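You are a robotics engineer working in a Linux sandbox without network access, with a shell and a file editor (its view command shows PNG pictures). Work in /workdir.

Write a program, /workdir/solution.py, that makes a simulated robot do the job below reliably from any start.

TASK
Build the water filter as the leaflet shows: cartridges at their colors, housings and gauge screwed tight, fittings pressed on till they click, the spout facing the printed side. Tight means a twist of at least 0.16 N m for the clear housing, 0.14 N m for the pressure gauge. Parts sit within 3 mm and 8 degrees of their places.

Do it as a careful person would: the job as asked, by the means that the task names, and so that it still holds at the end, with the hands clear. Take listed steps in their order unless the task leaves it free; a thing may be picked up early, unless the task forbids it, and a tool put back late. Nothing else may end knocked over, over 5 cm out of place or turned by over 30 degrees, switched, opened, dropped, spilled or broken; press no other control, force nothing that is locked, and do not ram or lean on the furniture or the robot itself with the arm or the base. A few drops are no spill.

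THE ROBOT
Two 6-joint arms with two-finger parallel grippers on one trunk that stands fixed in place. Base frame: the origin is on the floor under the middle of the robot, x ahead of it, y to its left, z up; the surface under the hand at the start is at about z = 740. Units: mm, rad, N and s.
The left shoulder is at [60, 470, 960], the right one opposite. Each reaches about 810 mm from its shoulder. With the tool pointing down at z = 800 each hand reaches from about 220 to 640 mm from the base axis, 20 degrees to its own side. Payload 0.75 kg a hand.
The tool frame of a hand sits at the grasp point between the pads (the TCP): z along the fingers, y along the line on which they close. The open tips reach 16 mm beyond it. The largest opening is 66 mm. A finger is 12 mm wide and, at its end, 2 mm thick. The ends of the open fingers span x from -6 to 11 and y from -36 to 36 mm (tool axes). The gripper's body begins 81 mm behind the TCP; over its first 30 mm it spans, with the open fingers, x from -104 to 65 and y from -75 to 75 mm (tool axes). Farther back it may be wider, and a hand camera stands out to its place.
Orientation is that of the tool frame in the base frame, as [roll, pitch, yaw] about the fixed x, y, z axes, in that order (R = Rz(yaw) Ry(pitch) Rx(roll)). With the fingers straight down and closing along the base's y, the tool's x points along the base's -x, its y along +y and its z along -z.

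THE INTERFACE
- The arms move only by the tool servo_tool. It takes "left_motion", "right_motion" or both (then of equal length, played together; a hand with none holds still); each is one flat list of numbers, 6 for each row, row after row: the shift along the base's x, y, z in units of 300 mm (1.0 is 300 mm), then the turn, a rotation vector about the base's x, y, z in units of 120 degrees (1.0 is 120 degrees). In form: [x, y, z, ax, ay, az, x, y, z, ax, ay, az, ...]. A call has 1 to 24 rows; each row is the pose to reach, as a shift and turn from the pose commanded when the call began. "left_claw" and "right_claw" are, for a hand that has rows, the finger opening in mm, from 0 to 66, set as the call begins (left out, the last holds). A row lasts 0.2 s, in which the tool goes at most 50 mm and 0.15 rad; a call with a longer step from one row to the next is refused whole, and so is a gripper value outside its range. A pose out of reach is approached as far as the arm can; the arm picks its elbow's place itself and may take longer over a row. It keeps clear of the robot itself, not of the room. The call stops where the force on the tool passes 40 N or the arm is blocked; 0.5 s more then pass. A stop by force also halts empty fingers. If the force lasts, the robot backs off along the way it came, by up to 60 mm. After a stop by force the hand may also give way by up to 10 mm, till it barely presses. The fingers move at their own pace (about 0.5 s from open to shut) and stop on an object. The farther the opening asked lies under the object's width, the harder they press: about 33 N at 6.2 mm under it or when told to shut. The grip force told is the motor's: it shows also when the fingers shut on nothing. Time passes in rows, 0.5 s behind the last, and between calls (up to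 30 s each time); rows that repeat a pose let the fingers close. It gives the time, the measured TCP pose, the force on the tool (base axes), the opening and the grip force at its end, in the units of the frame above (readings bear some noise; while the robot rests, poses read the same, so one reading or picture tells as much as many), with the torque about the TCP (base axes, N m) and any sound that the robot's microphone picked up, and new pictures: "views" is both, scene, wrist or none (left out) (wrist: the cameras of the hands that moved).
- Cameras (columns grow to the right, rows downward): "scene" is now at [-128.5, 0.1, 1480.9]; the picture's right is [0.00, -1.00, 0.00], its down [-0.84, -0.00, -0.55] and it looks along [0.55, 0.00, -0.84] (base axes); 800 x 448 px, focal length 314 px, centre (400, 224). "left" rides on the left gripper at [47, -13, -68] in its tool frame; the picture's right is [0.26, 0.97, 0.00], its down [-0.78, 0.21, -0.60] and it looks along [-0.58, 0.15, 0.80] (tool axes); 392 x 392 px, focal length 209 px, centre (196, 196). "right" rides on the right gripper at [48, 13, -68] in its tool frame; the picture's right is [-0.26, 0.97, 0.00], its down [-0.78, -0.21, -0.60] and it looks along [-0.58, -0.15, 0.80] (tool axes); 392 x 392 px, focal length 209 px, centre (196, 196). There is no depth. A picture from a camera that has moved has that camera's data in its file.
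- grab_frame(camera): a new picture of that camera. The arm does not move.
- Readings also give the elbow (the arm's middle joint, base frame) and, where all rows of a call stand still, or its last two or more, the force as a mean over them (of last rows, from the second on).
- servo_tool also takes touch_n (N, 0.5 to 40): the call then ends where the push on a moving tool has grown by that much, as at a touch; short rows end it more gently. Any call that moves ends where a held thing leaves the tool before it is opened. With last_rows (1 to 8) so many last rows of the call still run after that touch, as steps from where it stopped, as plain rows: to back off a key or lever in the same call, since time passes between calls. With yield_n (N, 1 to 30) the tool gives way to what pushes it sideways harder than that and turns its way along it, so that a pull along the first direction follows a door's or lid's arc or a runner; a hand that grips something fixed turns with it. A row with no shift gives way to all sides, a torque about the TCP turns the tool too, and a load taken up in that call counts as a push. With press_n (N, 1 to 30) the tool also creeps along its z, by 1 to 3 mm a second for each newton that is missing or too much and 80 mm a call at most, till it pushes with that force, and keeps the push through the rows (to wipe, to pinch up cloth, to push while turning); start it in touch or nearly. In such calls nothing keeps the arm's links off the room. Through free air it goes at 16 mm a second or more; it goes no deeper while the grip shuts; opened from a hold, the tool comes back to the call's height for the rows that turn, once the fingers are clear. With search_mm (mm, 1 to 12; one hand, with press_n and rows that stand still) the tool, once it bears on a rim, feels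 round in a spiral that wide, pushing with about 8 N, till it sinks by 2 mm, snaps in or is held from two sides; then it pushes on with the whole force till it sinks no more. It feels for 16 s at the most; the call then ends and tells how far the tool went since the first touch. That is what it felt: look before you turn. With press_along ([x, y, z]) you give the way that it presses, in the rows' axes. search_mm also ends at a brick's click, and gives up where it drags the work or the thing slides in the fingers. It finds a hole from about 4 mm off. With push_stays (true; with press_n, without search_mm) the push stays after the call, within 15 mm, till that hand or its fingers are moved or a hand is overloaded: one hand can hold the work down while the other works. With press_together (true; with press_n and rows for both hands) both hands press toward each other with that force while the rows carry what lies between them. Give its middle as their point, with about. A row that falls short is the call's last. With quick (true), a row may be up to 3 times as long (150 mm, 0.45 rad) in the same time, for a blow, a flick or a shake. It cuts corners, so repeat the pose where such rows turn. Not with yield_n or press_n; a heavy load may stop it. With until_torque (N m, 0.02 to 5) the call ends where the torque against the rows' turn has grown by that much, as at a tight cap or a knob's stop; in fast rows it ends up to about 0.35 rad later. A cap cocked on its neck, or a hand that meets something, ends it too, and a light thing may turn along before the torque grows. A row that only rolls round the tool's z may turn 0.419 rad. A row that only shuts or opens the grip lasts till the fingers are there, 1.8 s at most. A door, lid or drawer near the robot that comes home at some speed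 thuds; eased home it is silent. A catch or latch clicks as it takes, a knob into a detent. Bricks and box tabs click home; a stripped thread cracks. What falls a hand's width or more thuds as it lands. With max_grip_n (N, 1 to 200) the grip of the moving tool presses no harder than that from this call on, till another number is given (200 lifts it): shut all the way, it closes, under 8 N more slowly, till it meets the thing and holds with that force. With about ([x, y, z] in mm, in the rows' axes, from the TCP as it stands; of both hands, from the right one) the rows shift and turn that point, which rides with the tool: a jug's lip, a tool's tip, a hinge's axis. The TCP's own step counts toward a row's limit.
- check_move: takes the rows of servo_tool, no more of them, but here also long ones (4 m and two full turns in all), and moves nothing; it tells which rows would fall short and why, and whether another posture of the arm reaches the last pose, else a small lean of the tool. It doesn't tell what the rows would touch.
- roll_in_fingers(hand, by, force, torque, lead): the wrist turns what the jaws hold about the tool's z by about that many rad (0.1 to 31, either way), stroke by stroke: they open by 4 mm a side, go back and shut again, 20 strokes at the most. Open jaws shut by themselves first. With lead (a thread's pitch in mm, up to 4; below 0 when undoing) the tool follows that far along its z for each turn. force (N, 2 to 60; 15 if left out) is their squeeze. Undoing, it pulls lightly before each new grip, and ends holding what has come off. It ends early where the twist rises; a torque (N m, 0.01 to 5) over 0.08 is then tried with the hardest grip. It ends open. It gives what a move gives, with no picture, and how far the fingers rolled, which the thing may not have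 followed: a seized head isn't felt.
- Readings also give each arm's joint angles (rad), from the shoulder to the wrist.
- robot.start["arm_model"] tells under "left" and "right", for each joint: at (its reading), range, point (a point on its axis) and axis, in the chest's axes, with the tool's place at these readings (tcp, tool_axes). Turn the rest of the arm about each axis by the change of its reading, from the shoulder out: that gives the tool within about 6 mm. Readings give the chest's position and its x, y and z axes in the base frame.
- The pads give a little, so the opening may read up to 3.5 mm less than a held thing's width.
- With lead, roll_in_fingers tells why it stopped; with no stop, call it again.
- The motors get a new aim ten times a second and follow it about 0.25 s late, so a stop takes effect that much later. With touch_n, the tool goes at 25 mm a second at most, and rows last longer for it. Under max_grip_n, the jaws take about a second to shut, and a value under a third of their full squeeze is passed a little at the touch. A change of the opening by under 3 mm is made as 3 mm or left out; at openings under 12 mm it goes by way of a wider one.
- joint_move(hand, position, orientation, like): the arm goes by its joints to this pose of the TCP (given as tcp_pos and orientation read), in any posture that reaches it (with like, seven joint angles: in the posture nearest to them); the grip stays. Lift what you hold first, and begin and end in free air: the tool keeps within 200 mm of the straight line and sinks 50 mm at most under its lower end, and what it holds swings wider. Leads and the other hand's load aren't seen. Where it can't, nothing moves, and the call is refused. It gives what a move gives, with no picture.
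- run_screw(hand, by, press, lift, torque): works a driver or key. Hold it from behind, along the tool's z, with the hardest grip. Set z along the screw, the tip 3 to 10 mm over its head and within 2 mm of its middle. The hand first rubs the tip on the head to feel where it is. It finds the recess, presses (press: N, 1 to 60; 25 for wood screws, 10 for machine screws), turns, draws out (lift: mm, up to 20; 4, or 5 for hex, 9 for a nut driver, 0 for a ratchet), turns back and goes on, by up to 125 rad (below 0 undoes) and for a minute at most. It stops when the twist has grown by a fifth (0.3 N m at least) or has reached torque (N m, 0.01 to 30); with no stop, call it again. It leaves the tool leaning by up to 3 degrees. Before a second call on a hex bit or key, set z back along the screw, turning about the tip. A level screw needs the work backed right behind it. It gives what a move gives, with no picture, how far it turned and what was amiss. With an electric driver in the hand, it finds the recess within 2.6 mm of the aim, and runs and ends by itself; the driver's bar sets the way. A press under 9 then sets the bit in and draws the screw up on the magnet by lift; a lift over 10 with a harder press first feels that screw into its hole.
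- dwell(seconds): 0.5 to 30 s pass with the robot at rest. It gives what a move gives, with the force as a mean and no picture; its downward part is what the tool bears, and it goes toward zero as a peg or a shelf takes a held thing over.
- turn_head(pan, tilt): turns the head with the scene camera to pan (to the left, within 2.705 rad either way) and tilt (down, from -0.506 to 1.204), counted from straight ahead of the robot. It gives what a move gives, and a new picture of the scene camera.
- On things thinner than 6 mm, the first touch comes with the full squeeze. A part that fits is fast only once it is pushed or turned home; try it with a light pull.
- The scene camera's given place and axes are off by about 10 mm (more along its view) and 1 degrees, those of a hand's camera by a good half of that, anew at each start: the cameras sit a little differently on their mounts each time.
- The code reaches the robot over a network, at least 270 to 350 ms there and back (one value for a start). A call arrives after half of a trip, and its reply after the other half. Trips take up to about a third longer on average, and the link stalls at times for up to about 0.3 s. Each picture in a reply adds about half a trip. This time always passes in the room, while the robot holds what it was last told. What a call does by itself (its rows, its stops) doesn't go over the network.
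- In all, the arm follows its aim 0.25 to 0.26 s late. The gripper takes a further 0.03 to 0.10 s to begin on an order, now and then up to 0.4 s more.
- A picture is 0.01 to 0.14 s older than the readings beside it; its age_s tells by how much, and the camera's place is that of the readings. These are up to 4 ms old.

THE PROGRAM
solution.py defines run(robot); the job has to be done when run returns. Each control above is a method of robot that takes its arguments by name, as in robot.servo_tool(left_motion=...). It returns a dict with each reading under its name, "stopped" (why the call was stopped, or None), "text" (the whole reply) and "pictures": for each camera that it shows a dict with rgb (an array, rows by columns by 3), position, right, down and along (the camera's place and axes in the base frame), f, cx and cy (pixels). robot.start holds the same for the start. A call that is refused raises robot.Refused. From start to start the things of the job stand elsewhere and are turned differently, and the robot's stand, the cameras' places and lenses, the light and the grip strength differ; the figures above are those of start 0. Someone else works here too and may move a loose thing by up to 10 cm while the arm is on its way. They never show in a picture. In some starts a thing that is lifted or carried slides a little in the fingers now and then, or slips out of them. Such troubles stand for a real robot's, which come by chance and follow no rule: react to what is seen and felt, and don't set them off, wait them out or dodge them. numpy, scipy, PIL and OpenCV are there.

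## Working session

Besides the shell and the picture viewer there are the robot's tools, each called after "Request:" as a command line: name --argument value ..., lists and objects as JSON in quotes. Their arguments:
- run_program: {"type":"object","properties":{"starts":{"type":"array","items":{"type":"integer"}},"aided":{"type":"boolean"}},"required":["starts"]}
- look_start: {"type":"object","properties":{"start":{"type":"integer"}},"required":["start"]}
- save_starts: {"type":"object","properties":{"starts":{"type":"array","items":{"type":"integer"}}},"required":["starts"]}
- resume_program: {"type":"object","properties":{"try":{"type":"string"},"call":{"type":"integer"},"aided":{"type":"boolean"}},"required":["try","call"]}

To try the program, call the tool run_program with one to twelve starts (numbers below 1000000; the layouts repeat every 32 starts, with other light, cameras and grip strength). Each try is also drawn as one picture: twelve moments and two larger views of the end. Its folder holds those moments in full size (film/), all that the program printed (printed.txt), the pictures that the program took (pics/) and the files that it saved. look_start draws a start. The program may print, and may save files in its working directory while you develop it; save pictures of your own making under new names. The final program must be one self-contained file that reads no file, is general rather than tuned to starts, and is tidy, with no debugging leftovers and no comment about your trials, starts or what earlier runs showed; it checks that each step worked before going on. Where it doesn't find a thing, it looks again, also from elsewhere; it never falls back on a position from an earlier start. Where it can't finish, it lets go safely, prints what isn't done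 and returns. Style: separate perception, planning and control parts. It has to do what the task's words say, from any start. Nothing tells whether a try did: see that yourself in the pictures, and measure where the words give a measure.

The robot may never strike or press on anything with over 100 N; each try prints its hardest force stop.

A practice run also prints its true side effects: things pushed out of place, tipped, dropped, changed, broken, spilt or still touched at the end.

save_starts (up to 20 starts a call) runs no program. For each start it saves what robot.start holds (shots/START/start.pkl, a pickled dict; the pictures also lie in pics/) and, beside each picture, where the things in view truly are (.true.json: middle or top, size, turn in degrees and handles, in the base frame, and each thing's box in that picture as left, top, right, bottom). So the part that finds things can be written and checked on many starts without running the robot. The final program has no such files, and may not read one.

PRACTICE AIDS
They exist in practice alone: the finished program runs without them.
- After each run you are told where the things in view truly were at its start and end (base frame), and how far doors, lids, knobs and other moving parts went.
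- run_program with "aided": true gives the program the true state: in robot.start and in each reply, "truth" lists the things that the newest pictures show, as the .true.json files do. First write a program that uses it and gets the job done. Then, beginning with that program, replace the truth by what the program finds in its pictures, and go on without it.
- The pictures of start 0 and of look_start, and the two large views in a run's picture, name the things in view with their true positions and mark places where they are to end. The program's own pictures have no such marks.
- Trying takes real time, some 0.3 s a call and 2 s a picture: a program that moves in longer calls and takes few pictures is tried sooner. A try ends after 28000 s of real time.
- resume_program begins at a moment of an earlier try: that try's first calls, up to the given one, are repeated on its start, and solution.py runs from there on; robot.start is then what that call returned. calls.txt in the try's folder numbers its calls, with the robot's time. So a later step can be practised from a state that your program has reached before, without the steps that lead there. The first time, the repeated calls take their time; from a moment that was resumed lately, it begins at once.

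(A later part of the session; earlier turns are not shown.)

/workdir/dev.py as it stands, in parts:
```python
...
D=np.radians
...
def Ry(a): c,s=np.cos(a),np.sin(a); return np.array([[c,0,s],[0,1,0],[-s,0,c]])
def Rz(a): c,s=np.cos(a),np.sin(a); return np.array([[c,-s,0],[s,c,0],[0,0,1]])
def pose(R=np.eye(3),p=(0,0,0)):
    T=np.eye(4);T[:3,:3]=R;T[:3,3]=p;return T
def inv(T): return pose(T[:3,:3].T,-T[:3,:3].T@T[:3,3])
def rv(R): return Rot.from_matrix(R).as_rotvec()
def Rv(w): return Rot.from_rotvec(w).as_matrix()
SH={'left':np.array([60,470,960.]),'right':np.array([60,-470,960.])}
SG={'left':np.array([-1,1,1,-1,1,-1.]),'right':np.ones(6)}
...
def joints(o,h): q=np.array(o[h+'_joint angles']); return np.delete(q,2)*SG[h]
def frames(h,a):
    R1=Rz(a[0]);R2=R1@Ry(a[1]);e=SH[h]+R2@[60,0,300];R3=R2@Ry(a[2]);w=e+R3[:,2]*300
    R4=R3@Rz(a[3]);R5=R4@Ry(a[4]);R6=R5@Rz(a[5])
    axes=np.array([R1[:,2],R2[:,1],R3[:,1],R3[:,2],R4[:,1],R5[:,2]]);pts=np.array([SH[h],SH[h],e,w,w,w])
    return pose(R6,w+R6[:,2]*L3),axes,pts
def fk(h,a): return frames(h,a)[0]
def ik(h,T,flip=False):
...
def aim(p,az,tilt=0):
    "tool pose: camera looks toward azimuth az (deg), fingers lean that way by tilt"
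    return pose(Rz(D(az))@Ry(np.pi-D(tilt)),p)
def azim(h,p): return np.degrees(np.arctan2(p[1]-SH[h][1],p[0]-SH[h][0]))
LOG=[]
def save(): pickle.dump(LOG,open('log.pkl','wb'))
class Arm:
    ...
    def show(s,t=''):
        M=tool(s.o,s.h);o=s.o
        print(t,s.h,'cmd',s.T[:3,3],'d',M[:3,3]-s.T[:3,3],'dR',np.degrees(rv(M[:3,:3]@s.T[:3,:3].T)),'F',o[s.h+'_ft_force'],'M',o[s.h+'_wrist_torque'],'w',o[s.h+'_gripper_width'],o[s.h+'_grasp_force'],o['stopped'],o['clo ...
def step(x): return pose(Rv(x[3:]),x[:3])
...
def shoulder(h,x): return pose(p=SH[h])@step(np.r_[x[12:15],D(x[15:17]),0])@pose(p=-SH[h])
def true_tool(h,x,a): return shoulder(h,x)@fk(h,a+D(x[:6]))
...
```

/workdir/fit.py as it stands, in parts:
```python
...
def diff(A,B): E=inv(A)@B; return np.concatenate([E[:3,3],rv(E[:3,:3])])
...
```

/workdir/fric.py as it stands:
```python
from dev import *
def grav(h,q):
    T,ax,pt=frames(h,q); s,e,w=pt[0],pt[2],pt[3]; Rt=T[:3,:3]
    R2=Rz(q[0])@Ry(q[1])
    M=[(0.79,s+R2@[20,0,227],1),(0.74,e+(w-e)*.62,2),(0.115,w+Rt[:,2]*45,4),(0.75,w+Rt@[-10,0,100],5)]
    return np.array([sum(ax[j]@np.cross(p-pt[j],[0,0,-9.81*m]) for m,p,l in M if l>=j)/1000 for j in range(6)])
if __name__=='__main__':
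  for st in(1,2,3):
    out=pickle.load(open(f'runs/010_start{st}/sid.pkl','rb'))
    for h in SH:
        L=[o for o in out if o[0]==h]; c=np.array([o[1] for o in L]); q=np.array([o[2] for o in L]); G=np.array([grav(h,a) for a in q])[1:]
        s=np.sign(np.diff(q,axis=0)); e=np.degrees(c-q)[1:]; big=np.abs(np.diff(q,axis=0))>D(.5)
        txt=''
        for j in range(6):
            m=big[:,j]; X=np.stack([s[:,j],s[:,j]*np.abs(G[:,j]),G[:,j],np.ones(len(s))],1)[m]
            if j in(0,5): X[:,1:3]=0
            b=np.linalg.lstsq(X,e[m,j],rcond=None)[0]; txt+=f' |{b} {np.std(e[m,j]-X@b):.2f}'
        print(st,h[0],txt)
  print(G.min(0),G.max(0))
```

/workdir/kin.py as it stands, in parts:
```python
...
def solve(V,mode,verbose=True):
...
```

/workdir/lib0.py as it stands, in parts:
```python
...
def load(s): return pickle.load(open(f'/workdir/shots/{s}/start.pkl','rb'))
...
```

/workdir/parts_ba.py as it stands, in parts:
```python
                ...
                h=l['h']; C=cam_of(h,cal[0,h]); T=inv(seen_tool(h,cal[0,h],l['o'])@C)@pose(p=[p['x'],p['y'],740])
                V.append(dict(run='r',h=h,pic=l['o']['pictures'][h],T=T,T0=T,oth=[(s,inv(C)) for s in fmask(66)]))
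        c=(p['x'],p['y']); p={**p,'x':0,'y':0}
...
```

```bash
cd /workdir && cat > fric2.py <<'EOF'
from fric import *
def J6(h,q):
    T,ax,pt=frames(h,q); return np.vstack([np.cross(ax,T[:3,3]-pt).T/1000,ax.T])
A=[]
for st in(1,2,3):
    out=pickle.load(open(f'runs/010_start{st}/sid.pkl','rb'))
    for h in SH:
        L=[o for o in out if o[0]==h]; c=np.array([o[1] for o in L]); q=np.array([o[2] for o in L]); G=np.array([grav(h,a) for a in q])
        tau=np.array([J6(h,o[2]).T@np.r_[o[3],o[4]] for o in L]); e=np.degrees(c-q); txt=''
        for j in range(6):
            X=np.stack([e[:,j],G[:,j],np.ones(len(e))],1); b=np.linalg.lstsq(X,tau[:,j],rcond=None)[0]; txt+=f' |{b} {np.std(tau[:,j]-X@b):.2f}/{np.std(tau[:,j]):.2f}'
        print(st,h[0],txt)
        s=np.sign(np.diff(q,axis=0)); big=np.abs(np.diff(q,axis=0))>D(.5); A.append((s,big,e[1:],G[1:],tau[1:]))
s,big,e,G,tau=[np.concatenate(a) for a in zip(*A)]
for j in range(6):
    m=big[:,j]; X=np.stack([s[:,j],s[:,j]*np.abs(G[:,j]),G[:,j],np.ones(len(s))],1)[m]
    for y in(e,tau):
        b=np.linalg.lstsq(X,y[m,j],rcond=None)[0]; print(j,np.round(b,3),np.std(y[m,j]-X@b).round(2),end='    ')
    print()
EOF
python3 fric2.py
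```

```text
1 l  |[-0.08  0.   -0.03] 0.67/0.67 |[-0.87 -0.07 -0.12] 1.63/1.83 |[-5.07  1.55 -8.22] 2.00/3.53 |[ 0.05 -0.13  0.02] 0.42/0.42 |[ 0.28  2.22 -0.66] 2.01/2.05 |[-0.01 -0.44  0.  ] 0.05/0.05
1 r  |[-0.47  0.   -0.07] 0.73/0.74 |[-0.48  0.09 -0.32] 1.60/1.70 |[-5.2   1.28 -7.2 ] 2.17/3.72 |[-0.22  0.06  0.02] 0.34/0.35 |[ 0.25  2.49 -0.48] 2.39/2.43 |[-0.03 -0.18 -0.01] 0.05/0.05
2 l  |[-1.29  0.   -0.05] 0.67/0.72 |[-0.86  0.04 -0.45] 1.44/1.63 |[-6.46  0.19 -3.51] 1.59/3.48 |[0.03 0.02 0.  ] 0.37/0.37 |[-0.72  1.24 -0.19] 1.95/1.98 |[-0.03  0.07 -0.  ] 0.05/0.05
2 r  |[-1.78  0.   -0.06] 0.72/0.81 |[-0.37  0.11 -0.38] 1.65/1.72 |[-6.27 -1.53  3.93] 2.28/4.05 |[0.03 0.24 0.01] 0.30/0.30 |[ 0.81  0.81 -0.1 ] 2.60/2.62 |[-0.04  0.06 -0.01] 0.05/0.05
3 l  |[-0.14  0.   -0.02] 0.76/0.76 |[-0.45  0.11 -0.39] 1.48/1.56 |[-5.03 -0.86  2.51] 2.37/3.65 |[0.04 0.25 0.  ] 0.41/0.41 |[-0.28  1.57 -0.23] 2.29/2.31 |[ 0.01 -0.14  0.  ] 0.06/0.06
3 r  |[-0.42  0.   -0.01] 0.77/0.78 |[-0.58  0.12 -0.73] 1.53/1.64 |[-4.45  1.95 -8.92] 2.58/3.73 |[0.19 0.31 0.  ] 0.35/0.35 |[-0.69  0.35  0.03] 2.08/2.10 |[-0.01  0.13  0.  ] 0.05/0.05
0 [ 0.16  0.    0.   -0.03] 0.19    0 [-0.23  0.    0.   -0.01] 0.71    
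1 [ 0.5   0.08 -0.16 -0.17] 0.22    1 [-0.49 -0.02  0.17 -0.33] 1.57    
2 [ 0.44  0.   -0.05 -0.17] 0.32    2 [-0.43 -0.74 -0.08  0.53] 1.37    
3 [ 0.14  0.03 -0.56 -0.  ] 0.25    3 [-0.09  0.38  0.13  0.  ] 0.36    
4 [ 0.22 -0.01 -0.3   0.02] 0.26    4 [ 0.11 -0.78  1.38 -0.27] 2.24    
5 [ 0.21 -0.24 -0.78 -0.02] 0.32    5 [-0.03  0.62 -0.09 -0.  ] 0.05    
```

```bash
cd /workdir && cat > fric2.py <<'EOF'
from fric import *
def J6(h,q,L):
    T,ax,pt=frames(h,q); return np.vstack([np.cross(ax,T[:3,3]-T[:3,2]*L-pt).T/1000,ax.T])
for Lb in(200,0):
  for st in(1,2,3):
    out=pickle.load(open(f'runs/010_start{st}/sid.pkl','rb'))
    for h in ['right']:
        L=[o for o in out if o[0]==h]; c=np.array([o[1] for o in L]); q=np.array([o[2] for o in L]); G=np.array([grav(h,a) for a in q])
        e=np.degrees(c-q); txt=''
        if Lb: tau=np.array([J6(h,o[2],Lb).T@np.r_[o[3],o[4]] for o in L]); Y=tau; X0=lambda j:np.stack([e[:,j],G[:,j],np.ones(len(e))],1)
        if Lb:
          for j in range(6):
            X=X0(j); b=np.linalg.lstsq(X,tau[:,j],rcond=None)[0]; txt+=f' |{b} {np.std(tau[:,j]-X@b):.2f}/{np.std(tau[:,j]):.2f}'
        else:
            # F as linear function of J^-T (k e + g G)
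            Ji=np.array([np.linalg.inv(J6(h,a,0).T) for a in q]); F=np.array([o[3] for o in L])
            X=np.concatenate([Ji[:,:3]*e[:,None],(Ji[:,:3]*G[:,None])[...,1:5]],2).reshape(-1,10); b=np.linalg.lstsq(X,F.ravel(),rcond=None)[0]; txt=f'{b} {np.std(F.ravel()-X@b):.2f}/{F.std():.2f}'
        print(st,h[0],txt)
EOF
python3 fric2.py
```

```text
1 r  |[-0.66  0.   -0.1 ] 0.24/0.29 |[-2.07 -0.26 -0.08] 0.53/2.14 |[-2.19  0.58 -3.1 ] 1.04/1.65 |[-0.11  0.02  0.01] 0.07/0.08 |[-0.62  0.   -0.02] 0.26/0.34 |[-0.03 -0.18 -0.01] 0.05/0.05
2 r  |[-1.31  0.   -0.04] 0.20/0.34 |[-2.17 -0.3   0.02] 0.40/2.29 |[-2.55 -0.14 -0.33] 0.95/1.67 |[-0.21 -0.08  0.  ] 0.07/0.08 |[-0.77  0.03 -0.05] 0.23/0.36 |[-0.04  0.06 -0.01] 0.05/0.05
3 r  |[-0.58  0.    0.01] 0.25/0.30 |[-1.97 -0.29 -0.03] 0.63/1.86 |[-2.23  1.07 -4.8 ] 1.18/1.80 |[-0.11  0.03 -0.  ] 0.07/0.08 |[-0.39 -0.06 -0.01] 0.24/0.28 |[-0.01  0.13  0.  ] 0.05/0.05
1 r [-1.06 -1.79 -1.57  0.23  1.59  0.31 -0.27 -0.13  0.06 -0.04] 4.16/7.83
2 r [-1.28 -1.81 -1.77 -0.65  1.63  0.43 -0.25 -0.09 -0.21  0.89] 4.89/8.40
3 r [-0.47 -1.76 -1.77 -0.17  1.74  0.05 -0.33 -0.05  0.73  0.57] 4.60/7.13
```

```bash
mkdir -p /workdir/src && cd /workdir && cat > ctl.py <<'EOF'
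from dev import *
from scipy.optimize import nnls
cal=pickle.load(open('/workdir/cal.pkl','rb'))
KP=np.array([43,265,227,10.4,37.1,10.4])
def grav(h,q):
    T,ax,pt=frames(h,q); s,e,w=pt[0],pt[2],pt[3]; Rt=T[:3,:3]
    M=[(0.79,s+Rz(q[0])@Ry(q[1])@[20,0,227],1),(0.74,e+(w-e)*.62,2),(0.115,w+Rt[:,2]*45,4),(0.75,w+Rt@[-10,0,100],5)]
    return np.array([sum(ax[j]@np.cross(p-pt[j],[0,0,-9.81*m]) for m,p,l in M if l>=j)/1000 for j in range(6)])
def jacobian(h,q,point=(0,0,0)):
    T,ax,pt=frames(h,q); return np.vstack([np.cross(ax,(T@[*point,1])[:3]-pt).T,ax.T])
def ikn(h,T,near):
    S=[a for a in(ik(h,T),ik(h,T,True)) if a is not None]
    if not S: return None
    if abs(S[0][4])<.02: a=S[0] if near[4]>0 else S[1]; t=(a[3]+a[5]-near[3]-near[5]+np.pi)%(2*np.pi)-np.pi; a[4]*=np.cos(a[3]-near[3]); a[3]=near[3]; a[5]=near[5]+t; return a
    return min(S,key=lambda a:np.abs(a-near).sum())
OUT=open('t.txt','w')
def say(*a): print(*a,file=OUT,flush=True)
class Fine:
    def __init__(s,robot,h,x):
        s.r=robot;s.h=h;s.x=x; s.bias=np.zeros((2,6)); s.read(robot.start); s.sync()
    def read(s,o,tag=''):
        s.o=o; s.q=ikn(s.h,tool(o,s.h),joints(o,s.h)); s.w=o[s.h+'_gripper_width']
        if o.get('pictures'): LOG.append(dict(h=s.h,o=o,tag=tag))
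        for k in o:
            if k not in s.r.start and 'joints allow' not in k and 'mean' not in k and k!='stops so far': say('   >>',k,':',o[k])
        if o.get('stopped'): say('   STOP',o['stopped'])
    def sync(s,c=None):
        s.c=s.q+s.middle(s.q) if c is None else c; T=fk(s.h,s.c)
        s.read(s.r.joint_move(hand=s.h,position=[float(v) for v in T[:3,3]],orientation=[float(v) for v in Rot.from_matrix(T[:3,:3]).as_euler('xyz')],like=[float(v) for v in np.insert(s.c*SG[s.h],2,0)]))
    def middle(s,q): return D(grav(s.h,q)*[0,-.16,-.09,-.56,-.3,0]+[0,-.17,0,0,0,0])
    def half(s,q): return D(np.array([.16,.5+.08*abs(grav(s.h,q)[1]),.44,.15,.22,.21]))
    def edge(s,q,d): return s.middle(q)+d*s.half(q)+s.bias[0]*(1-d)/2+s.bias[1]*(1+d)/2
    def goal(s,T,near=None): 
        a=ikn(s.h,inv(shoulder(s.h,s.x))@T,s.q if near is None else near); return None if a is None else a-D(s.x[:6])
    def tool(s): return true_tool(s.h,s.x,s.q)
    def rows(s,cs):
        P=[];c0=s.c
        for c in cs:
            n=1
            while True:
                C=[c0+(c-c0)*i/n for i in range(n+1)]; Q=[fk(s.h,a) for a in C]
                if all(np.linalg.norm(a[:3,3]-b[:3,3])<45 and np.linalg.norm(rv(a[:3,:3]@b[:3,:3].T))<0.14 for a,b in zip(Q,Q[1:])): break
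                n+=1
            P+=C[1:];c0=c
        return P
    def send(s,cs,free=True,tag='',**kw):
        P=s.rows(cs); q0=s.q
        if 'claw' in kw: kw[s.h+'_claw']=kw.pop('claw')
        while P:
            n=len(P) if len(P)<=24 else 18; A=fk(s.h,s.c); rows=[]
            for c in P[:n]: T=fk(s.h,c); rows+=[*(T[:3,3]-A[:3,3])/300,*rv(T[:3,:3]@A[:3,:3].T)/D(120)]
            o=s.r.servo_tool(**{s.h+'_motion':[float(v) for v in rows]},**{k:v for k,v in kw.items() if k!='views' or n==len(P)}); s.read(o,tag); s.c=P[n-1]; P=P[n:]
            if o['stopped']: s.c=s.q.copy(); return o
        if free:
            dq=s.q-q0; d=np.sign(dq); miss=s.c-s.q-s.edge(s.q,d)
            for j in range(6):
                if abs(dq[j])>D(.15): s.bias[int(d[j]>0),j]+=.15*np.clip(miss[j],-D(.5),D(.5))
        return o
    def path(s,G,hold=1,**kw):
        G=[s.q]+list(G); cs=[b+s.edge(b,np.clip((b-a)/max(np.abs(b-a).max()*.04,D(.02)),-1,1)) for a,b in zip(G,G[1:])]
        return s.send(cs+[cs[-1]]*hold,**kw)
    def move(s,T,**kw): return s.path([s.goal(T)],**kw)
    def line(s,T,stepmm=15,**kw):
        A=s.tool(); w=rv(T[:3,:3]@A[:3,:3].T); n=max(1,int(np.ceil(np.linalg.norm(T[:3,3]-A[:3,3])/stepmm)),int(np.ceil(np.linalg.norm(w)/.12))); G=[s.q]
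        for i in range(1,n+1): G.append(s.goal(pose(Rv(w*i/n)@A[:3,:3],A[:3,3]+(T[:3,3]-A[:3,3])*i/n),G[-1]))
        return s.path(G[1:],**kw)
    def err(s,T,pt=(0,0,0)):
        A=s.tool(); return np.r_[(T@[*pt,1]-A@[*pt,1])[:3],rv(T[:3,:3]@A[:3,:3].T)]
    def nudge(s,T,pt=(0,0,0),gain=.8,**kw):
        W=1/np.array([.3,.3,.7,D(.5),D(.5),D(.7)]); J=jacobian(s.h,s.q,pt)*W[:,None]; e=s.c-s.q; one=np.ones(6)
        slack=np.r_[s.edge(s.q,one)-e,e-s.edge(s.q,-one)].clip(0)
        pen=1/D(1.5)+slack/D(.35)**2
        x=nnls(np.vstack([np.hstack([J,-J]),np.diag(pen)]),np.r_[s.err(T,pt)*W,np.zeros(12)])[0]; dq=x[:6]-x[6:]; d=np.sign(dq)
        sl=np.where(d>0,slack[:6],slack[6:]); step_=gain*dq+d*np.where(np.abs(dq)>D(.3),sl,.75*sl)
        return s.send([s.c+np.where(np.abs(dq)>D(.02),step_,0)],**kw)
    def settle(s,T,pt=(0,0,0),tol=.6,n=10):
        for i in range(n):
            e=s.err(T,pt)
            if np.linalg.norm(e/[1,1,2,D(1.7),D(1.7),D(2.5)])<tol: break
            s.nudge(T,pt)
        return i
    def lag(s):
        "force (N) that the command presses with beyond friction, from joints 1-3"
        e=s.c-s.q; one=np.ones(6); x=e-np.clip(e,s.edge(s.q,-one),s.edge(s.q,one)); return np.linalg.solve(jacobian(s.h,s.q)[:3,:3].T/1000,(KP*x)[:3])
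    def glide(s,T,pt=(0,0,0),stepmm=3,limit=6,log=False):
        A=s.tool(); dz=(T@[*pt,1]-A@[*pt,1])[2]; n=int(np.ceil(abs(dz)/stepmm))
        for i in range(1,n+3):
            s.nudge(up(T,-dz*max(0,1-i/n)),pt,gain=.9,free=False)
            if log: say('   glide',s.err(T,pt)[:3],s.lag())
            if -s.lag()[2]>limit: return False
            if i>=n and abs(s.err(T,pt)[2])<.8: break
        return True
    def push(s,F,pt=(0,0,0),hold=1,**kw):
        J=jacobian(s.h,s.q,pt)[:3]/1000; t=J.T@F; c=s.q+s.edge(s.q,np.clip(t/KP/D(.3),-1,1))+t/KP
        return s.send([c]*(1+hold),free=False,**kw)
    def relax(s,**kw): return s.send([s.q+s.edge(s.q,np.zeros(6))],free=False,**kw)
    def claw(s,w,n=4,**kw): return s.send([s.c]*n,claw=w,free=False,**kw)
    def say(s,t='',T=None):
        o=s.o;h=s.h; say(t,'tcp',s.tool()[:3,3],'' if T is None else np.r_[s.err(T)[:3],np.degrees(s.err(T)[3:])].round(1),'F',o[h+'_ft_force'],'M',o[h+'_wrist_torque'],'w',o[h+'_gripper_width'],o[h+'_grasp_force'],'t',o['clock'])
    def look(s,tag=''):
        o=s.r.grab_frame(camera=s.h); LOG.append(dict(h=s.h,o=o,q=s.q.copy(),tag=tag)); return o
def up(T,dz): return pose(p=[0,0,dz])@T
def grip_pose(p,az,tilt=0,pad=(3.6,0,11),roll=0): return aim(p,az,tilt)@pose(Rz(D(roll)))@pose(p=-np.array(pad))
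def thing(o,name,near=None):
    L=[t for t in o['truth'] if t['name']==name]
    if near is not None: L.sort(key=lambda t:np.linalg.norm(np.array(t['centre'][:2])-near[:2]))
    return {k:L[0][k] for k in('centre','yaw','tilt')} if L else None
EOF
cat > solution.py <<'EOF'
import sys; sys.path.insert(0,'/workdir')
from ctl import *
def run(robot):
    A={h:Fine(robot,h,cal[0,h]) for h in SH}; L,R=A['left'],A['right']
    for h in A: A[h].move(aim([330,SH[h][1],1050],0))
    for p,t in(([380,-200,850],0),([400,-50,880],0),([500,-50,880],30),([300,-350,830],0),([600,-450,860],0),([450,-100,900],45)):
        T=aim(p,azim('right',p),t); R.move(up(T,60)); R.line(up(T,15)); R.say('line',up(T,15)); n=R.settle(up(T,15)); R.say('settled %d'%n,up(T,15)); R.glide(T,log=True)
    save()
EOF
```

```text
(no output)
```

Request:
run_program --starts '[3]' --aided true

```text
start 3: the program ran to its end; ended at 107 s after 84 calls; force stops 0; side effects: none; picture: runs/012_start3/film.png
truly, at the start (base frame, mm): filter base middle [429.0, -41.0, 775.0], turned 175.0 degrees; rubber seal middle [589.0, 182.0, 744.0], turned -179.0 degrees; white cartridge middle [389.0, 231.0, 785.0], turned -54.0 degrees; blue centering cap middle [269.0, 103.0, 748.0], turned 14.0 degrees; rubber seal middle [426.0, 349.0, 744.0], turned -48.0 degrees; black cartridge middle [266.0, 304.0, 785.0], turned 88.0 degrees; blue centering cap middle [523.0, 255.0, 748.0], turned -27.0 degrees; rubber seal middle [272.0, 230.0, 744.0], turned 73.0 degrees; orange cartridge middle [497.0, 165.0, 785.0], turned -12.0 degrees; blue centering cap middle [518.0, 345.0, 748.0], turned -41.0 degrees; inlet elbow middle [361.0, -155.0, 749.0], turned -10.0 degrees; red port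 cap middle [245.0, -256.0, 749.0], turned 28.0 degrees; green flow knob middle [288.0, -187.0, 751.0], turned -142.0 degrees; pressure gauge middle [502.0, -337.0, 756.0], turned -65.0 degrees; clear housing middle [554.0, -209.0, 768.0], turned 50.0 degrees; clear housing middle [651.0, -329.0, 768.0], turned -170.0 degrees
truly, at the end (base frame, mm): filter base middle [429.0, -41.0, 775.0], turned 175.0 degrees; rubber seal middle [589.0, 182.0, 744.0], turned -179.0 degrees; white cartridge middle [389.0, 231.0, 785.0], turned -54.0 degrees; blue centering cap middle [269.0, 103.0, 748.0], turned 14.0 degrees; rubber seal middle [426.0, 349.0, 744.0], turned -48.0 degrees; black cartridge middle [266.0, 304.0, 785.0], turned 88.0 degrees; blue centering cap middle [523.0, 255.0, 748.0], turned -27.0 degrees; rubber seal middle [272.0, 230.0, 744.0], turned 73.0 degrees; orange cartridge middle [497.0, 165.0, 785.0], turned -12.0 degrees; blue centering cap middle [518.0, 345.0, 748.0], turned -41.0 degrees; inlet elbow middle [361.0, -155.0, 749.0], turned -10.0 degrees; red port cap middle [245.0, -256.0, 749.0], turned 28.0 degrees; green flow knob middle [288.0, -187.0, 751.0], turned -142.0 degrees; pressure gauge middle [502.0, -337.0, 756.0], turned -65.0 degrees; clear housing middle [554.0, -209.0, 768.0], turned 50.0 degrees; clear housing middle [651.0, -329.0, 768.0], turned -170.0 degrees
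```

```bash
cd /workdir && cat runs/012_start3/t.txt
```

```text
line tcp [ 380.85 -198.74  865.84] [-0.8 -1.3 -0.8  0.   0.1 -0. ] F [3.4, 2.3, 5.4] M [-0.13, 0.21, -0.01] w 65.9 0.0 t 12.4
settled 4 tcp [ 380.3  -200.16  864.86] [-0.3  0.2  0.1 -0.1 -0.1 -0. ] F [10.2, 6.6, -0.8] M [-0.18, 0.14, 0.07] w 65.9 0.1 t 16.7
   glide [  0.1   -0.34 -14.16] [-0.53 -0.16  0.12]
   glide [-0.44 -1.29 -9.8 ] [-3.13 -2.41  0.95]
   glide [ 1.03 -0.92 -3.79] [-1.35 -1.12  0.45]
   glide [ 0.58 -0.68 -2.21] [-0.79 -0.81  0.29]
   glide [ 0.47 -0.87 -0.81] [-0.03 -0.56 -0.39]
   glide [-0.62  0.99  0.75] [ 0.65  0.48 -1.2 ]
line tcp [398.49 -51.4  893.74] [ 1.5  1.4  1.3 -0.   0.1 -0. ] F [4.1, 5.0, 5.5] M [-0.19, 0.26, 0.05] w 65.9 0.0 t 26.8
settled 4 tcp [399.77 -50.11 895.36] [ 0.2  0.1 -0.4  0.3 -0.1  0. ] F [4.6, 5.3, 4.7] M [-0.17, 0.22, 0.02] w 65.9 0.0 t 31.0
   glide [ -0.19  -0.37 -12.76] [ 0.87  1.06 -1.14]
   glide [  0.4    0.23 -10.86] [ 3.39  4.08 -4.47]
   glide [ 0.08  0.25 -7.03] [ 4.2   5.07 -4.33]
   glide [-0.34  0.47 -3.09] [ 0.77  0.93 -1.04]
   glide [-0.06  0.27  0.21] [ 0.39  0.47 -0.53]
   glide [0.45 0.17 0.42] [ 0.69  0.83 -0.6 ]
line tcp [500.2  -49.94 896.25] [-0.2 -0.1 -1.2 -0.1  0.2 -0.1] F [4.4, 3.0, 5.8] M [-0.17, 0.29, 0.01] w 65.9 0.1 t 41.3
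settled 9 tcp [500.11 -50.43 894.92] [-0.1  0.4  0.1 -0.1 -0.1  0.3] F [-1.7, -2.9, 3.1] M [-0.19, 0.15, -0.02] w 65.9 0.0 t 52.0
   glide [ -0.1    0.15 -13.74] [ 2.83  2.68 -2.8 ]
   glide [-0.16 -0.61 -9.43] [ 2.69  2.55 -2.69]
   glide [ 0.08 -0.21 -5.09] [ 1.51  1.44 -1.54]
   glide [-0.54 -0.31 -1.75] [-0. -0. -0.]
   glide [-1.73 -0.67 -1.79] [ 0.09  0.09 -0.09]
   glide [-0.38  0.31  0.55] [-0.18 -0.14  0.03]
line tcp [ 298.58 -350.44  844.76] [ 1.4  0.4  0.2  0.  -0.2  0.1] F [2.2, 1.1, 6.6] M [-0.22, 0.24, 0.01] w 65.9 0.0 t 63.2
settled 4 tcp [ 299.73 -350.29  844.8 ] [ 0.3  0.3  0.2 -0.2 -0.1  0. ] F [-9.4, -5.1, 0.0] M [0.06, -0.28, 0.0] w 65.9 0.1 t 67.4
   glide [ -0.34  -0.2  -12.75] [ 1.75  1.19 -2.96]
   glide [-0.37 -0.44 -9.89] [ 1.85  0.9  -4.39]
   glide [ 1.07  0.73 -5.07] [ 1.22  0.59 -2.99]
   glide [ 0.86  0.64 -2.75] [ 0.79  0.33 -1.91]
   glide [ 0.15 -0.84 -0.42] [ 1.11  0.55 -2.81]
line tcp [ 599.81 -449.34  875.57] [ 0.2 -0.7 -0.6 -0.1 -0.1  0.1] F [6.4, -0.2, 5.3] M [0.06, 0.28, 0.02] w 65.9 0.0 t 77.8
settled 3 tcp [ 600.31 -450.36  875.21] [-0.3  0.4 -0.2  0.   0.2 -0.3] F [13.0, 1.5, -3.6] M [-0.07, 0.04, -0.03] w 65.9 0.1 t 80.9
   glide [ -1.42  -0.32 -14.97] [-0.    0.02 -0.  ]
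   glide [ -0.13  -0.03 -11.64] [ 1.95  0.12 -1.76]
   glide [-0.03  0.26 -6.28] [ 0.13  0.08 -0.12]
   glide [-0.23  0.27 -5.49] [ 3.08  0.21 -1.73]
   glide [-0.94  0.08 -4.3 ] [ 2.76  0.2  -2.54]
   glide [-0.15  0.17  1.89] [-0.01  0.1   0.  ]
   glide [-0.25  0.07  1.89] [ 4.52  0.28 -0.86]
   glide [1.06 0.04 1.65] [12.73  0.56 -2.79]
line tcp [449.58 -98.41 914.94] [ 0.4 -1.6  0.1  0.1 -0.1 -0.2] F [2.3, 2.7, 4.6] M [-0.27, 0.19, 0.02] w 65.9 0.0 t 94.0
settled 6 tcp [ 449.51 -100.19  915.17] [ 0.5  0.2 -0.2 -0.1  0.1 -0.1] F [-5.9, -5.2, 2.3] M [-0.26, 0.17, 0.1] w 65.9 0.0 t 100.5
   glide [ -0.32   0.7  -13.55] [ 1.51  1.43 -1.14]
   glide [  0.25  -0.34 -10.31] [ 0.63  0.6  -0.72]
   glide [-0.29 -1.27 -9.03] [ 0.67  0.56 -0.73]
   glide [ 0.62 -0.52 -5.2 ] [ 0.85  0.62 -0.89]
   glide [-0.08  1.17 -2.68] [ 1.46  1.38 -1.73]
   glide [0.43 1.07 0.51] [ 1.86  1.79 -2.24]
```

```bash
cd /workdir && cat > solution.py <<'EOF'
import sys; sys.path.insert(0,'/workdir')
from ctl import *
def base(o): b=thing(o,'filter base'); return pose(Rz(D(b['yaw'])),[*b['centre'][:2],740])
def run(robot):
    A={h:Fine(robot,h,cal[0,h]) for h in SH}; L,R=A['left'],A['right']
    for h in A: A[h].move(aim([330,SH[h][1],1050],0))
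    B=base(robot.start); p=(B@[88,28,35,1])[:3]; T=grip_pose(p,azim('right',p),12)
    R.move(up(T,110),claw=62); R.line(up(T,50)); R.settle(up(T,50)); R.line(T,8); R.settle(T,tol=1.2); R.say('at boss',T); R.claw(0); R.say('grip',T)
    G=inv(B)@T
    for i in range(1,6):
        B2=pose(Rz(D(-90+8*i)),[432-2*i,57-22*i,740]); T=B2@G; R.line(T,6,free=False); R.say('drag',T); say(thing(R.o,'filter base'),B2[:2,3],-90+8*i)
    for i in range(4): R.nudge(T,free=False); R.say('drag',T); say(thing(R.o,'filter base'))
    R.relax(); R.claw(62); R.line(up(R.tool(),100),views='both'); say(thing(R.o,'filter base'))
    save()
EOF
```

```text
(no output)
```

Request:
run_program --starts '[0]' --aided true

```text
start 0: the program ran to its end; ended at 43 s after 22 calls; force stops 0; side effects: none; picture: runs/013_start0/film.png
truly, at the start (base frame, mm): filter base middle [432.0, 57.0, 775.0], turned -90.0 degrees; rubber seal middle [306.0, 459.0, 744.0], turned -147.0 degrees; white cartridge middle [601.0, 367.0, 785.0], turned 104.0 degrees; blue centering cap middle [289.0, 189.0, 748.0], turned -48.0 degrees; rubber seal middle [408.0, 413.0, 744.0], turned 44.0 degrees; black cartridge middle [635.0, 476.0, 785.0], turned 85.0 degrees; blue centering cap middle [351.0, 335.0, 748.0], turned -115.0 degrees; rubber seal middle [271.0, 365.0, 744.0], turned 120.0 degrees; orange cartridge middle [609.0, 170.0, 785.0], turned -153.0 degrees; blue centering cap middle [513.0, 328.0, 748.0], turned 21.0 degrees; inlet elbow middle [235.0, 102.0, 749.0], turned -106.0 degrees; red port cap middle [288.0, 48.0, 749.0], turned -126.0 degrees; green flow knob middle [309.0, -224.0, 751.0], turned -172.0 degrees; pressure gauge middle [396.0, -260.0,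 756.0], turned 146.0 degrees; clear housing middle [599.0, -63.0, 768.0], turned 103.0 degrees; clear housing middle [666.0, -195.0, 768.0], turned -10.0 degrees
truly, at the end (base frame, mm): filter base middle [453.0, -29.0, 775.0], turned -73.0 degrees; rubber seal middle [306.0, 459.0, 744.0], turned -147.0 degrees; white cartridge middle [601.0, 367.0, 785.0], turned 104.0 degrees; blue centering cap middle [289.0, 189.0, 748.0], turned -48.0 degrees; rubber seal middle [408.0, 413.0, 744.0], turned 44.0 degrees; black cartridge middle [635.0, 476.0, 785.0], turned 85.0 degrees; blue centering cap middle [351.0, 335.0, 748.0], turned -115.0 degrees; rubber seal middle [271.0, 365.0, 744.0], turned 120.0 degrees; orange cartridge middle [609.0, 170.0, 785.0], turned -153.0 degrees; blue centering cap middle [513.0, 328.0, 748.0], turned 21.0 degrees; inlet elbow middle [235.0, 102.0, 749.0], turned -106.0 degrees; red port cap middle [288.0, 48.0, 749.0], turned -126.0 degrees; green flow knob middle [309.0, -224.0, 751.0], turned -172.0 degrees; pressure gauge middle [396.0, -260.0, 756.0], turned 146.0 degrees; clear housing middle [599.0, -63.0, 768.0], turned 103.0 degrees; clear housing middle [666.0, -195.0, 768.0], turned -10.0 degrees
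```

```bash
cd /workdir && cat runs/013_start0/t.txt
```

```text
at boss tcp [461.19 -29.55 786.41] [-0.4 -0.5  0.1 -0.   0.   0.1] F [-4.9, -5.1, -3.5] M [0.14, -0.23, 0.03] w 62.0 0.1 t 18.6
grip tcp [461.06 -29.53 787.18] [-0.2 -0.6 -0.7  0.1  0.   0.1] F [-8.4, -10.2, -1.9] M [0.41, -0.19, 0.04] w 47.5 33.0 t 20.5
drag tcp [462.37 -38.57 786.57] [ 8.3 -8.7 -0.1 -0.8 -0.7  1.2] F [16.7, 25.7, -3.0] M [-0.39, -0.15, -0.58] w 47.9 32.6 t 22.4
{'centre': [429.0, 47.0, 775.0], 'yaw': -87.0, 'tilt': 0} [430.  35.] -82
drag tcp [466.36 -48.29 786.69] [ 13.4 -14.5  -0.2  -0.9  -0.8   0.3] F [7.0, 19.9, 0.0] M [-0.19, -0.6, -0.45] w 47.5 32.6 t 24.5
{'centre': [431.0, 37.0, 775.0], 'yaw': -85.0, 'tilt': 0} [428.  13.] -74
drag tcp [476.77 -64.34 787.02] [ 11.  -12.5  -0.5  -0.6  -0.6  -0.2] F [-13.5, -1.3, 0.3] M [0.18, -0.44, -0.27] w 47.2 33.1 t 26.8
{'centre': [437.0, 20.0, 775.0], 'yaw': -82.0, 'tilt': 0} [426.  -9.] -66
drag tcp [484.76 -76.18 786.84] [  9.8 -13.4  -0.3  -0.9  -0.8   1. ] F [-20.1, -8.6, 1.2] M [0.19, -0.47, -0.54] w 47.5 32.8 t 29.1
{'centre': [439.0, 5.0, 775.0], 'yaw': -78.0, 'tilt': 0} [424. -31.] -58
drag tcp [490.34 -87.62 786.75] [  9.7 -13.6  -0.2  -0.9  -1.1   1.2] F [-19.3, -5.3, 0.7] M [0.12, -0.59, -0.74] w 47.9 32.5 t 31.3
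{'centre': [440.0, -8.0, 775.0], 'yaw': -75.0, 'tilt': 0} [422. -53.] -50
drag tcp [491.03 -88.92 786.83] [  9.  -12.3  -0.3  -0.7  -0.9   0.5] F [-13.4, 5.1, 2.1] M [0.35, 0.09, -0.71] w 47.9 32.7 t 32.4
{'centre': [440.0, -10.0, 775.0], 'yaw': -74.0, 'tilt': 0}
drag tcp [495.93 -96.03 786.14] [ 4.1 -5.2  0.4  0.3  0.  -2.1] F [-11.9, 6.7, -0.1] M [0.29, -0.17, -0.15] w 47.9 32.7 t 33.5
{'centre': [444.0, -17.0, 775.0], 'yaw': -73.0, 'tilt': 0}
drag tcp [ 499.56 -101.11  785.96] [ 0.5 -0.1  0.5  0.4  0.3 -2.2] F [-4.4, 13.5, 3.1] M [-0.14, -0.06, 0.13] w 47.9 32.7 t 34.6
{'centre': [447.0, -22.0, 775.0], 'yaw': -73.0, 'tilt': 0}
drag tcp [ 501.93 -104.63  785.92] [-1.9  3.4  0.6  0.8  0.2 -1.5] F [-19.3, -1.6, -0.2] M [0.16, -0.6, 0.26] w 47.9 32.7 t 35.7
{'centre': [450.0, -25.0, 775.0], 'yaw': -73.0, 'tilt': 0}
{'centre': [453.0, -29.0, 775.0], 'yaw': -73.0, 'tilt': 0}
```

```bash
cd /workdir && cat >> ctl.py <<'EOF'
def base(o): b=thing(o,'filter base'); return pose(Rz(D(b['yaw'])),[*b['centre'][:2],740])
def start(robot,st=0):
    A={h:Fine(robot,h,cal[st,h]) for h in SH}; return A['left'],A['right']
def home(A): A.move(aim([330,SH[A.h][1],1050],0))
def pick(A,T,w,rise=70,hover=25,**kw):
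    A.move(up(T,rise+60),claw=w); A.line(up(T,hover)); A.settle(up(T,hover),tol=.8); A.line(up(T,4),6); A.glide(T); A.say('at part',T); A.claw(0,**kw); A.say('grip',T); T=A.tool(); A.line(up(T,rise)); return T
EOF
cat > solution.py <<'EOF'
import sys; sys.path.insert(0,'/workdir')
from ctl import *
def run(robot):
    L,R=start(robot); home(L); home(R)
    B=base(robot.start); p=(B@[88,28,35,1])[:3]; T=grip_pose(p,azim('right',p),12)
    R.move(up(T,110),claw=62); R.line(up(T,50)); R.settle(up(T,50)); R.line(T,8); R.settle(T,tol=1.2); R.claw(0)
    T=pose(p=[-30,-110,0])@T; R.line(T,6,free=False); R.relax(); R.claw(62); R.line(up(R.tool(),100)); B=base(R.o); say(thing(R.o,'filter base'))
    for A,name,xb,zg,tilt in((R,'green flow knob',62,15,0),(L,'red port cap',0,13,15)):
        t=thing(A.o,name); P=pose(p=[*t['centre'][:2],740]); p=P[:3,3]+[0,0,zg]; T=pick(A,grip_pose(p,azim(A.h,p),tilt),50); G=inv(T)@P
        A.look(name); q=(B@[xb,-44,39,1])[:3]; P2=pose(Rz(D(azim(A.h,q)-azim(A.h,p))),q); T=P2@inv(G)
        A.move(up(T,60)); A.line(up(T,8)); A.settle(up(T,8)); A.look(name+' hover'); A.say('hover',T); say(thing(A.o,name),q)
        A.glide(up(T,-15),stepmm=2,log=True); A.say('contact',T); say(thing(A.o,name))
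        for F in(5,10,15,20,25,30,35):
            A.push([0,0,-F]); A.say('push %d'%F,T); say(thing(A.o,name))
            if A.o['stopped']: break
        A.relax(); A.claw(40); A.line(up(A.tool(),60),views='wrist',tag=name+' done'); say(thing(A.o,name)); home(A)
    save()
EOF
```

```text
(no output)
```

Request:
run_program --starts '[0]' --aided true

```text
start 0: the program ran to its end; ended at 134 s after 84 calls; force stops 1, the hardest at 40 N; side effects: none; picture: runs/014_start0/film.png
truly, at the start (base frame, mm): filter base middle [432.0, 57.0, 775.0], turned -90.0 degrees; rubber seal middle [306.0, 459.0, 744.0], turned -147.0 degrees; white cartridge middle [601.0, 367.0, 785.0], turned 104.0 degrees; blue centering cap middle [289.0, 189.0, 748.0], turned -48.0 degrees; rubber seal middle [408.0, 413.0, 744.0], turned 44.0 degrees; black cartridge middle [635.0, 476.0, 785.0], turned 85.0 degrees; blue centering cap middle [351.0, 335.0, 748.0], turned -115.0 degrees; rubber seal middle [271.0, 365.0, 744.0], turned 120.0 degrees; orange cartridge middle [609.0, 170.0, 785.0], turned -153.0 degrees; blue centering cap middle [513.0, 328.0, 748.0], turned 21.0 degrees; inlet elbow middle [235.0, 102.0, 749.0], turned -106.0 degrees; red port cap middle [288.0, 48.0, 749.0], turned -126.0 degrees; green flow knob middle [309.0, -224.0, 751.0], turned -172.0 degrees; pressure gauge middle [396.0, -260.0, 756.0], turned 146.0 degrees; clear housing middle [599.0, -63.0, 768.0], turned 103.0 degrees; clear housing middle [666.0, -195.0, 768.0], turned -10.0 degrees
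truly, at the end (base frame, mm): filter base middle [398.0, -39.0, 775.0], turned -89.0 degrees; rubber seal middle [306.0, 459.0, 744.0], turned -147.0 degrees; white cartridge middle [601.0, 367.0, 785.0], turned 104.0 degrees; blue centering cap middle [289.0, 189.0, 748.0], turned -48.0 degrees; rubber seal middle [408.0, 413.0, 744.0], turned 44.0 degrees; black cartridge middle [635.0, 476.0, 785.0], turned 85.0 degrees; blue centering cap middle [351.0, 335.0, 748.0], turned -115.0 degrees; rubber seal middle [271.0, 365.0, 744.0], turned 120.0 degrees; orange cartridge middle [609.0, 170.0, 785.0], turned -153.0 degrees; blue centering cap middle [513.0, 328.0, 748.0], turned 21.0 degrees; inlet elbow middle [235.0, 102.0, 749.0], turned -106.0 degrees; red port cap middle [354.0, -40.0, 777.0], turned -131.0 degrees; green flow knob middle [355.0, -102.0, 777.0], turned -165.0 degrees; pressure gauge middle [396.0, -260.0, 756.0], turned 146.0 degrees; clear housing middle [599.0, -63.0, 768.0], turned 103.0 degrees; clear housing middle [666.0, -195.0, 768.0], turned -10.0 degrees
```

```bash
cd /workdir && cat runs/014_start0/t.txt; cat mont.py; ls runs/014_start0/pics
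```

```text
{'centre': [398.0, -39.0, 775.0], 'yaw': -89.0, 'tilt': 0}
at part tcp [ 311.42 -221.94  765.89] [ 0.1  0.5  0.1 -0.1  0.1  0. ] F [-7.5, -8.0, 4.8] M [-0.14, 0.2, 0.0] w 50.2 0.0 t 41.4
grip tcp [ 311.6  -220.63  766.11] [-0.  -0.8 -0.1 -0.2  0.2 -0.1] F [-3.4, -3.3, 4.8] M [-0.19, 0.31, -0.03] w 30.4 32.5 t 43.3
hover tcp [357.59 -98.38 812.36] [-0.3  0.3 -7.3 -0.1  0.   0.1] F [-6.7, -8.3, 1.5] M [-0.14, -0.03, 0.06] w 30.4 33.1 t 50.8
{'centre': [356.0, -101.0, 797.0], 'yaw': -165.0, 'tilt': 0} [ 355.09 -101.76  779.  ]
   glide [ -0.81  -0.62 -21.05] [-0.1   0.08 -0.  ]
   glide [  0.49  -1.12 -18.31] [-0. -0. -0.]
   glide [  0.59   0.08 -17.08] [-0. -0. -0.]
   glide [ -0.24  -0.29 -15.19] [-2.53 -3.09  1.3 ]
   glide [ -0.48   0.53 -13.62] [-2.47 -3.01  1.21]
   glide [  0.31   1.24 -10.69] [-1.58 -1.84  0.81]
   glide [ 0.5   1.15 -9.19] [-0.41 -0.29 -0.09]
   glide [-0.03  0.88 -6.86] [ 0.76  1.19 -2.1 ]
   glide [ 0.15  0.69 -4.55] [ 0.1   0.43 -0.6 ]
   glide [-0.04  0.69 -3.81] [-0.18  0.14 -0.  ]
   glide [-0.12  0.69 -3.7 ] [ 0.94  1.47 -2.61]
   glide [-0.33  0.59 -3.6 ] [ 2.89  3.88 -7.28]
contact tcp [357.61 -98.7  793.71] [-0.3  0.6 11.4  0.2  0.1 -0. ] F [-13.0, -20.9, 13.3] M [-0.39, 0.31, -0.02] w 30.4 33.0 t 64.5
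{'centre': [355.0, -102.0, 778.0], 'yaw': -165.0, 'tilt': 1}
push 5 tcp [357.64 -99.   793.61] [-0.4  0.9 11.5  0.1 -0.1 -0. ] F [7.0, 8.1, 12.5] M [-0.26, 0.18, 0.03] w 30.4 33.0 t 65.8
{'centre': [355.0, -102.0, 778.0], 'yaw': -165.0, 'tilt': 0}
push 10 tcp [357.54 -99.11 793.63] [-0.3  1.  11.5  0.  -0.   0.1] F [5.5, 4.5, 16.4] M [0.24, -0.22, -0.02] w 30.4 33.2 t 67.1
{'centre': [355.0, -102.0, 778.0], 'yaw': -165.0, 'tilt': 0}
   >> heard : snap
push 15 tcp [357.38 -99.52 792.54] [-0.1  1.4 12.6 -0.1 -0.1  0.1] F [3.4, 3.1, 16.3] M [0.02, -0.06, 0.03] w 30.4 33.0 t 68.4
{'centre': [355.0, -102.0, 777.0], 'yaw': -165.0, 'tilt': 0}
push 20 tcp [357.41 -99.64 792.59] [-0.1  1.5 12.5 -0.3  0.   0.1] F [9.4, 11.3, 24.2] M [-0.22, 0.09, -0.02] w 30.4 32.5 t 69.7
{'centre': [355.0, -102.0, 777.0], 'yaw': -165.0, 'tilt': 0}
push 25 tcp [357.45 -99.75 792.64] [-0.2  1.6 12.5 -0.6  0.1  0.2] F [9.6, 11.4, 27.4] M [-0.32, -0.03, 0.08] w 30.4 33.4 t 71.0
{'centre': [355.0, -102.0, 777.0], 'yaw': -165.0, 'tilt': 0}
push 30 tcp [ 357.03 -100.19  790.92] [ 0.3  2.1 14.2 -1.   0.2  0.3] F [10.8, 12.3, 29.0] M [-0.22, 0.06, -0.04] w 30.4 33.2 t 72.3
{'centre': [355.0, -102.0, 777.0], 'yaw': -165.0, 'tilt': 0}
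push 35 tcp [ 356.9  -100.83  788.27] [ 0.4  2.7 16.8 -1.3  0.3  0.4] F [13.4, 16.3, 29.9] M [-0.23, 0.0, 0.02] w 30.4 33.4 t 73.6
{'centre': [355.0, -102.0, 777.0], 'yaw': -165.0, 'tilt': 0}
{'centre': [355.0, -102.0, 777.0], 'yaw': -165.0, 'tilt': 0}
at part tcp [286.9   46.84 763.07] [ 1.4  0.6  1.5  0.   0.  -0.2] F [-1.7, 4.7, -5.3] M [-0.27, -0.07, 0.04] w 50.2 0.1 t 97.5
grip tcp [286.62  46.13 764.  ] [ 1.7  1.3  0.6  0.1 -0.1 -0.2] F [-1.4, 2.0, -0.3] M [-0.03, -0.08, -0.03] w 18.8 32.9 t 99.6
hover tcp [352.58 -41.52 810.33] [ 0.1 -0.2 -7.3 -0.  -0.1 -0.1] F [7.0, -14.7, -6.5] M [-0.27, -0.16, 0.0] w 18.8 32.9 t 110.2
{'centre': [353.0, -41.0, 797.0], 'yaw': -125.0, 'tilt': 0} [354.01 -39.77 779.  ]
   glide [ -0.98  -0.67 -22.8 ] [-0.02  0.04  0.01]
   glide [ -0.78  -0.02 -19.96] [ 0.  0. -0.]
   glide [ -0.47  -0.1  -16.22] [ 0.  0. -0.]
   glide [ -0.54   1.06 -16.3 ] [ 0.81 -1.39 -1.55]
   glide [  0.37   0.01 -13.55] [ 0.89 -1.52 -1.72]
   glide [ -0.84  -0.2  -13.05] [ 1.77 -3.03 -3.41]
   glide [ -1.24  -0.2  -12.95] [ 3.4  -5.93 -6.64]
contact tcp [353.92 -41.47 800.94] [-1.2 -0.2  2.1  0.1  0.   0.1] F [-3.8, 10.1, 8.9] M [0.37, 0.25, 0.05] w 18.5 32.4 t 118.6
{'centre': [354.0, -41.0, 787.0], 'yaw': -125.0, 'tilt': 0}
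push 5 tcp [353.41 -40.2  798.9 ] [-0.7 -1.5  4.1 -0.2 -0.1  0.1] F [6.4, -9.7, 4.0] M [0.05, -0.08, 0.0] w 18.5 32.8 t 119.9
{'centre': [353.0, -40.0, 785.0], 'yaw': -125.0, 'tilt': 1}
push 10 tcp [352.84 -38.31 795.77] [-0.2 -3.4  7.2 -0.4 -0.3 -0. ] F [10.7, -16.8, 9.8] M [0.16, 0.0, 0.0] w 18.5 33.0 t 121.2
{'centre': [353.0, -39.0, 782.0], 'yaw': -128.0, 'tilt': 13}
push 15 tcp [352.8  -38.   795.21] [-0.1 -3.7  7.8 -0.1 -0.4 -0.4] F [9.4, -14.8, 11.9] M [-0.39, -0.29, -0.01] w 18.5 33.4 t 122.6
{'centre': [353.0, -39.0, 781.0], 'yaw': -129.0, 'tilt': 12}
   >> stopped in row 2 (left hand) : the force on the tool passed its limit at 40 N (the readings are from after the stop); the commanded pose is now the measured one
   STOP stopped in row 2 (left hand): the force on the tool passed its limit at 40 N (the readings are from after the stop); the commanded pose is now the measured one
push 20 tcp [352.92 -38.49 794.61] [-0.2 -3.2  8.4  0.4 -0.7 -0.7] F [4.7, -8.5, 1.8] M [0.33, 0.29, 0.04] w 18.5 33.5 t 124.0
{'centre': [353.0, -39.0, 781.0], 'yaw': -129.0, 'tilt': 11}
{'centre': [354.0, -40.0, 777.0], 'yaw': -131.0, 'tilt': 0}
import sys
from PIL import Image, ImageDraw
def mont(files,out,scale=2,cols=2,rot=True,crop=None):
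    ims=[]
    for f in files:
        im=Image.open(f).convert('RGB')
        if rot and 'scene' not in f and im.size==(392,392): im=im.rotate(180)
        if crop: im=im.crop(crop)
        im=im.resize((int(im.width*scale),int(im.height*scale)),Image.LANCZOS)
        ImageDraw.Draw(im).text((4,4),'/'.join(f.split('/')[-3:]).replace('pics/',''),fill=(255,255,0))
        ims.append(im)
    w=max(i.width for i in ims);h=max(i.height for i in ims)
    rows=(len(ims)+cols-1)//cols
    M=Image.new('RGB',(w*min(cols,len(ims)),h*rows))
    for k,i in enumerate(ims): M.paste(i,((k%cols)*w,(k//cols)*h))
    M.save(out)
if __name__=='__main__':
    mont(sys.argv[3:],'/workdir/v/a.png',float(sys.argv[1]),int(sys.argv[2]))
000_left.json
000_left.png
000_right.json
000_right.png
000_scene.json
000_scene.png
030_right.json
030_right.png
035_right.json
035_right.png
061_right.json
061_right.png
078_left.json
078_left.png
086_left.json
086_left.png
103_left.json
103_left.png
```

```bash
cd /workdir && tail -3 runs/014_start0/calls.txt | cut -c1-200; python3 -c "
import json
for t in json.load(open('shots/0/pics/000_scene.true.json')) if True else []: print(t)
" 2>&1 | cut -c1-220 | tail -8; cat > solution.py <<'EOF'
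import sys; sys.path.insert(0,'/workdir')
from ctl import *
def run(robot):
    L,R=start(robot); B=base(R.o); A=R; name='pressure gauge'
    t=thing(A.o,name); P=pose(p=[*t['centre'][:2],740]); p=P[:3,3]+[0,0,23]; T=pick(A,grip_pose(p,azim(A.h,p),0),58); G=inv(T)@P
    A.look(name); q=(B@[-62,-44,39,1])[:3]; P2=pose(Rz(D(azim(A.h,q)-azim(A.h,p))),q); T=P2@inv(G)@pose(p=[3.6,0,0])@pose(Rz(D(-0)))@pose(p=[-3.6,0,0])
    A.move(up(T,60)); A.line(up(T,8)); A.settle(up(T,3)); A.look(name+' hover'); A.say('hover',T); say(thing(A.o,name),q)
    A.glide(up(T,-15),stepmm=2,log=True); A.say('contact',T); say(thing(A.o,name))
    A.push([0,0,-4]); A.say('push',T)
    for i in range(8):
        o=robot.roll_in_fingers(hand='right',by=3.0,force=15,torque=0.25,lead=1.5); A.read(o); A.say('roll',T); say(thing(A.o,name),np.degrees(A.q[5]))
        if i==0: say(o['text'][-900:])
    A.sync(); A.line(up(A.tool(),60),views='wrist',claw=60); say(thing(A.o,name)); home(A)
    save()
EOF
```

```text
82 127.2 s servo_tool
83 129.1 s servo_tool
84 133.6 s servo_tool
time_s
things
```

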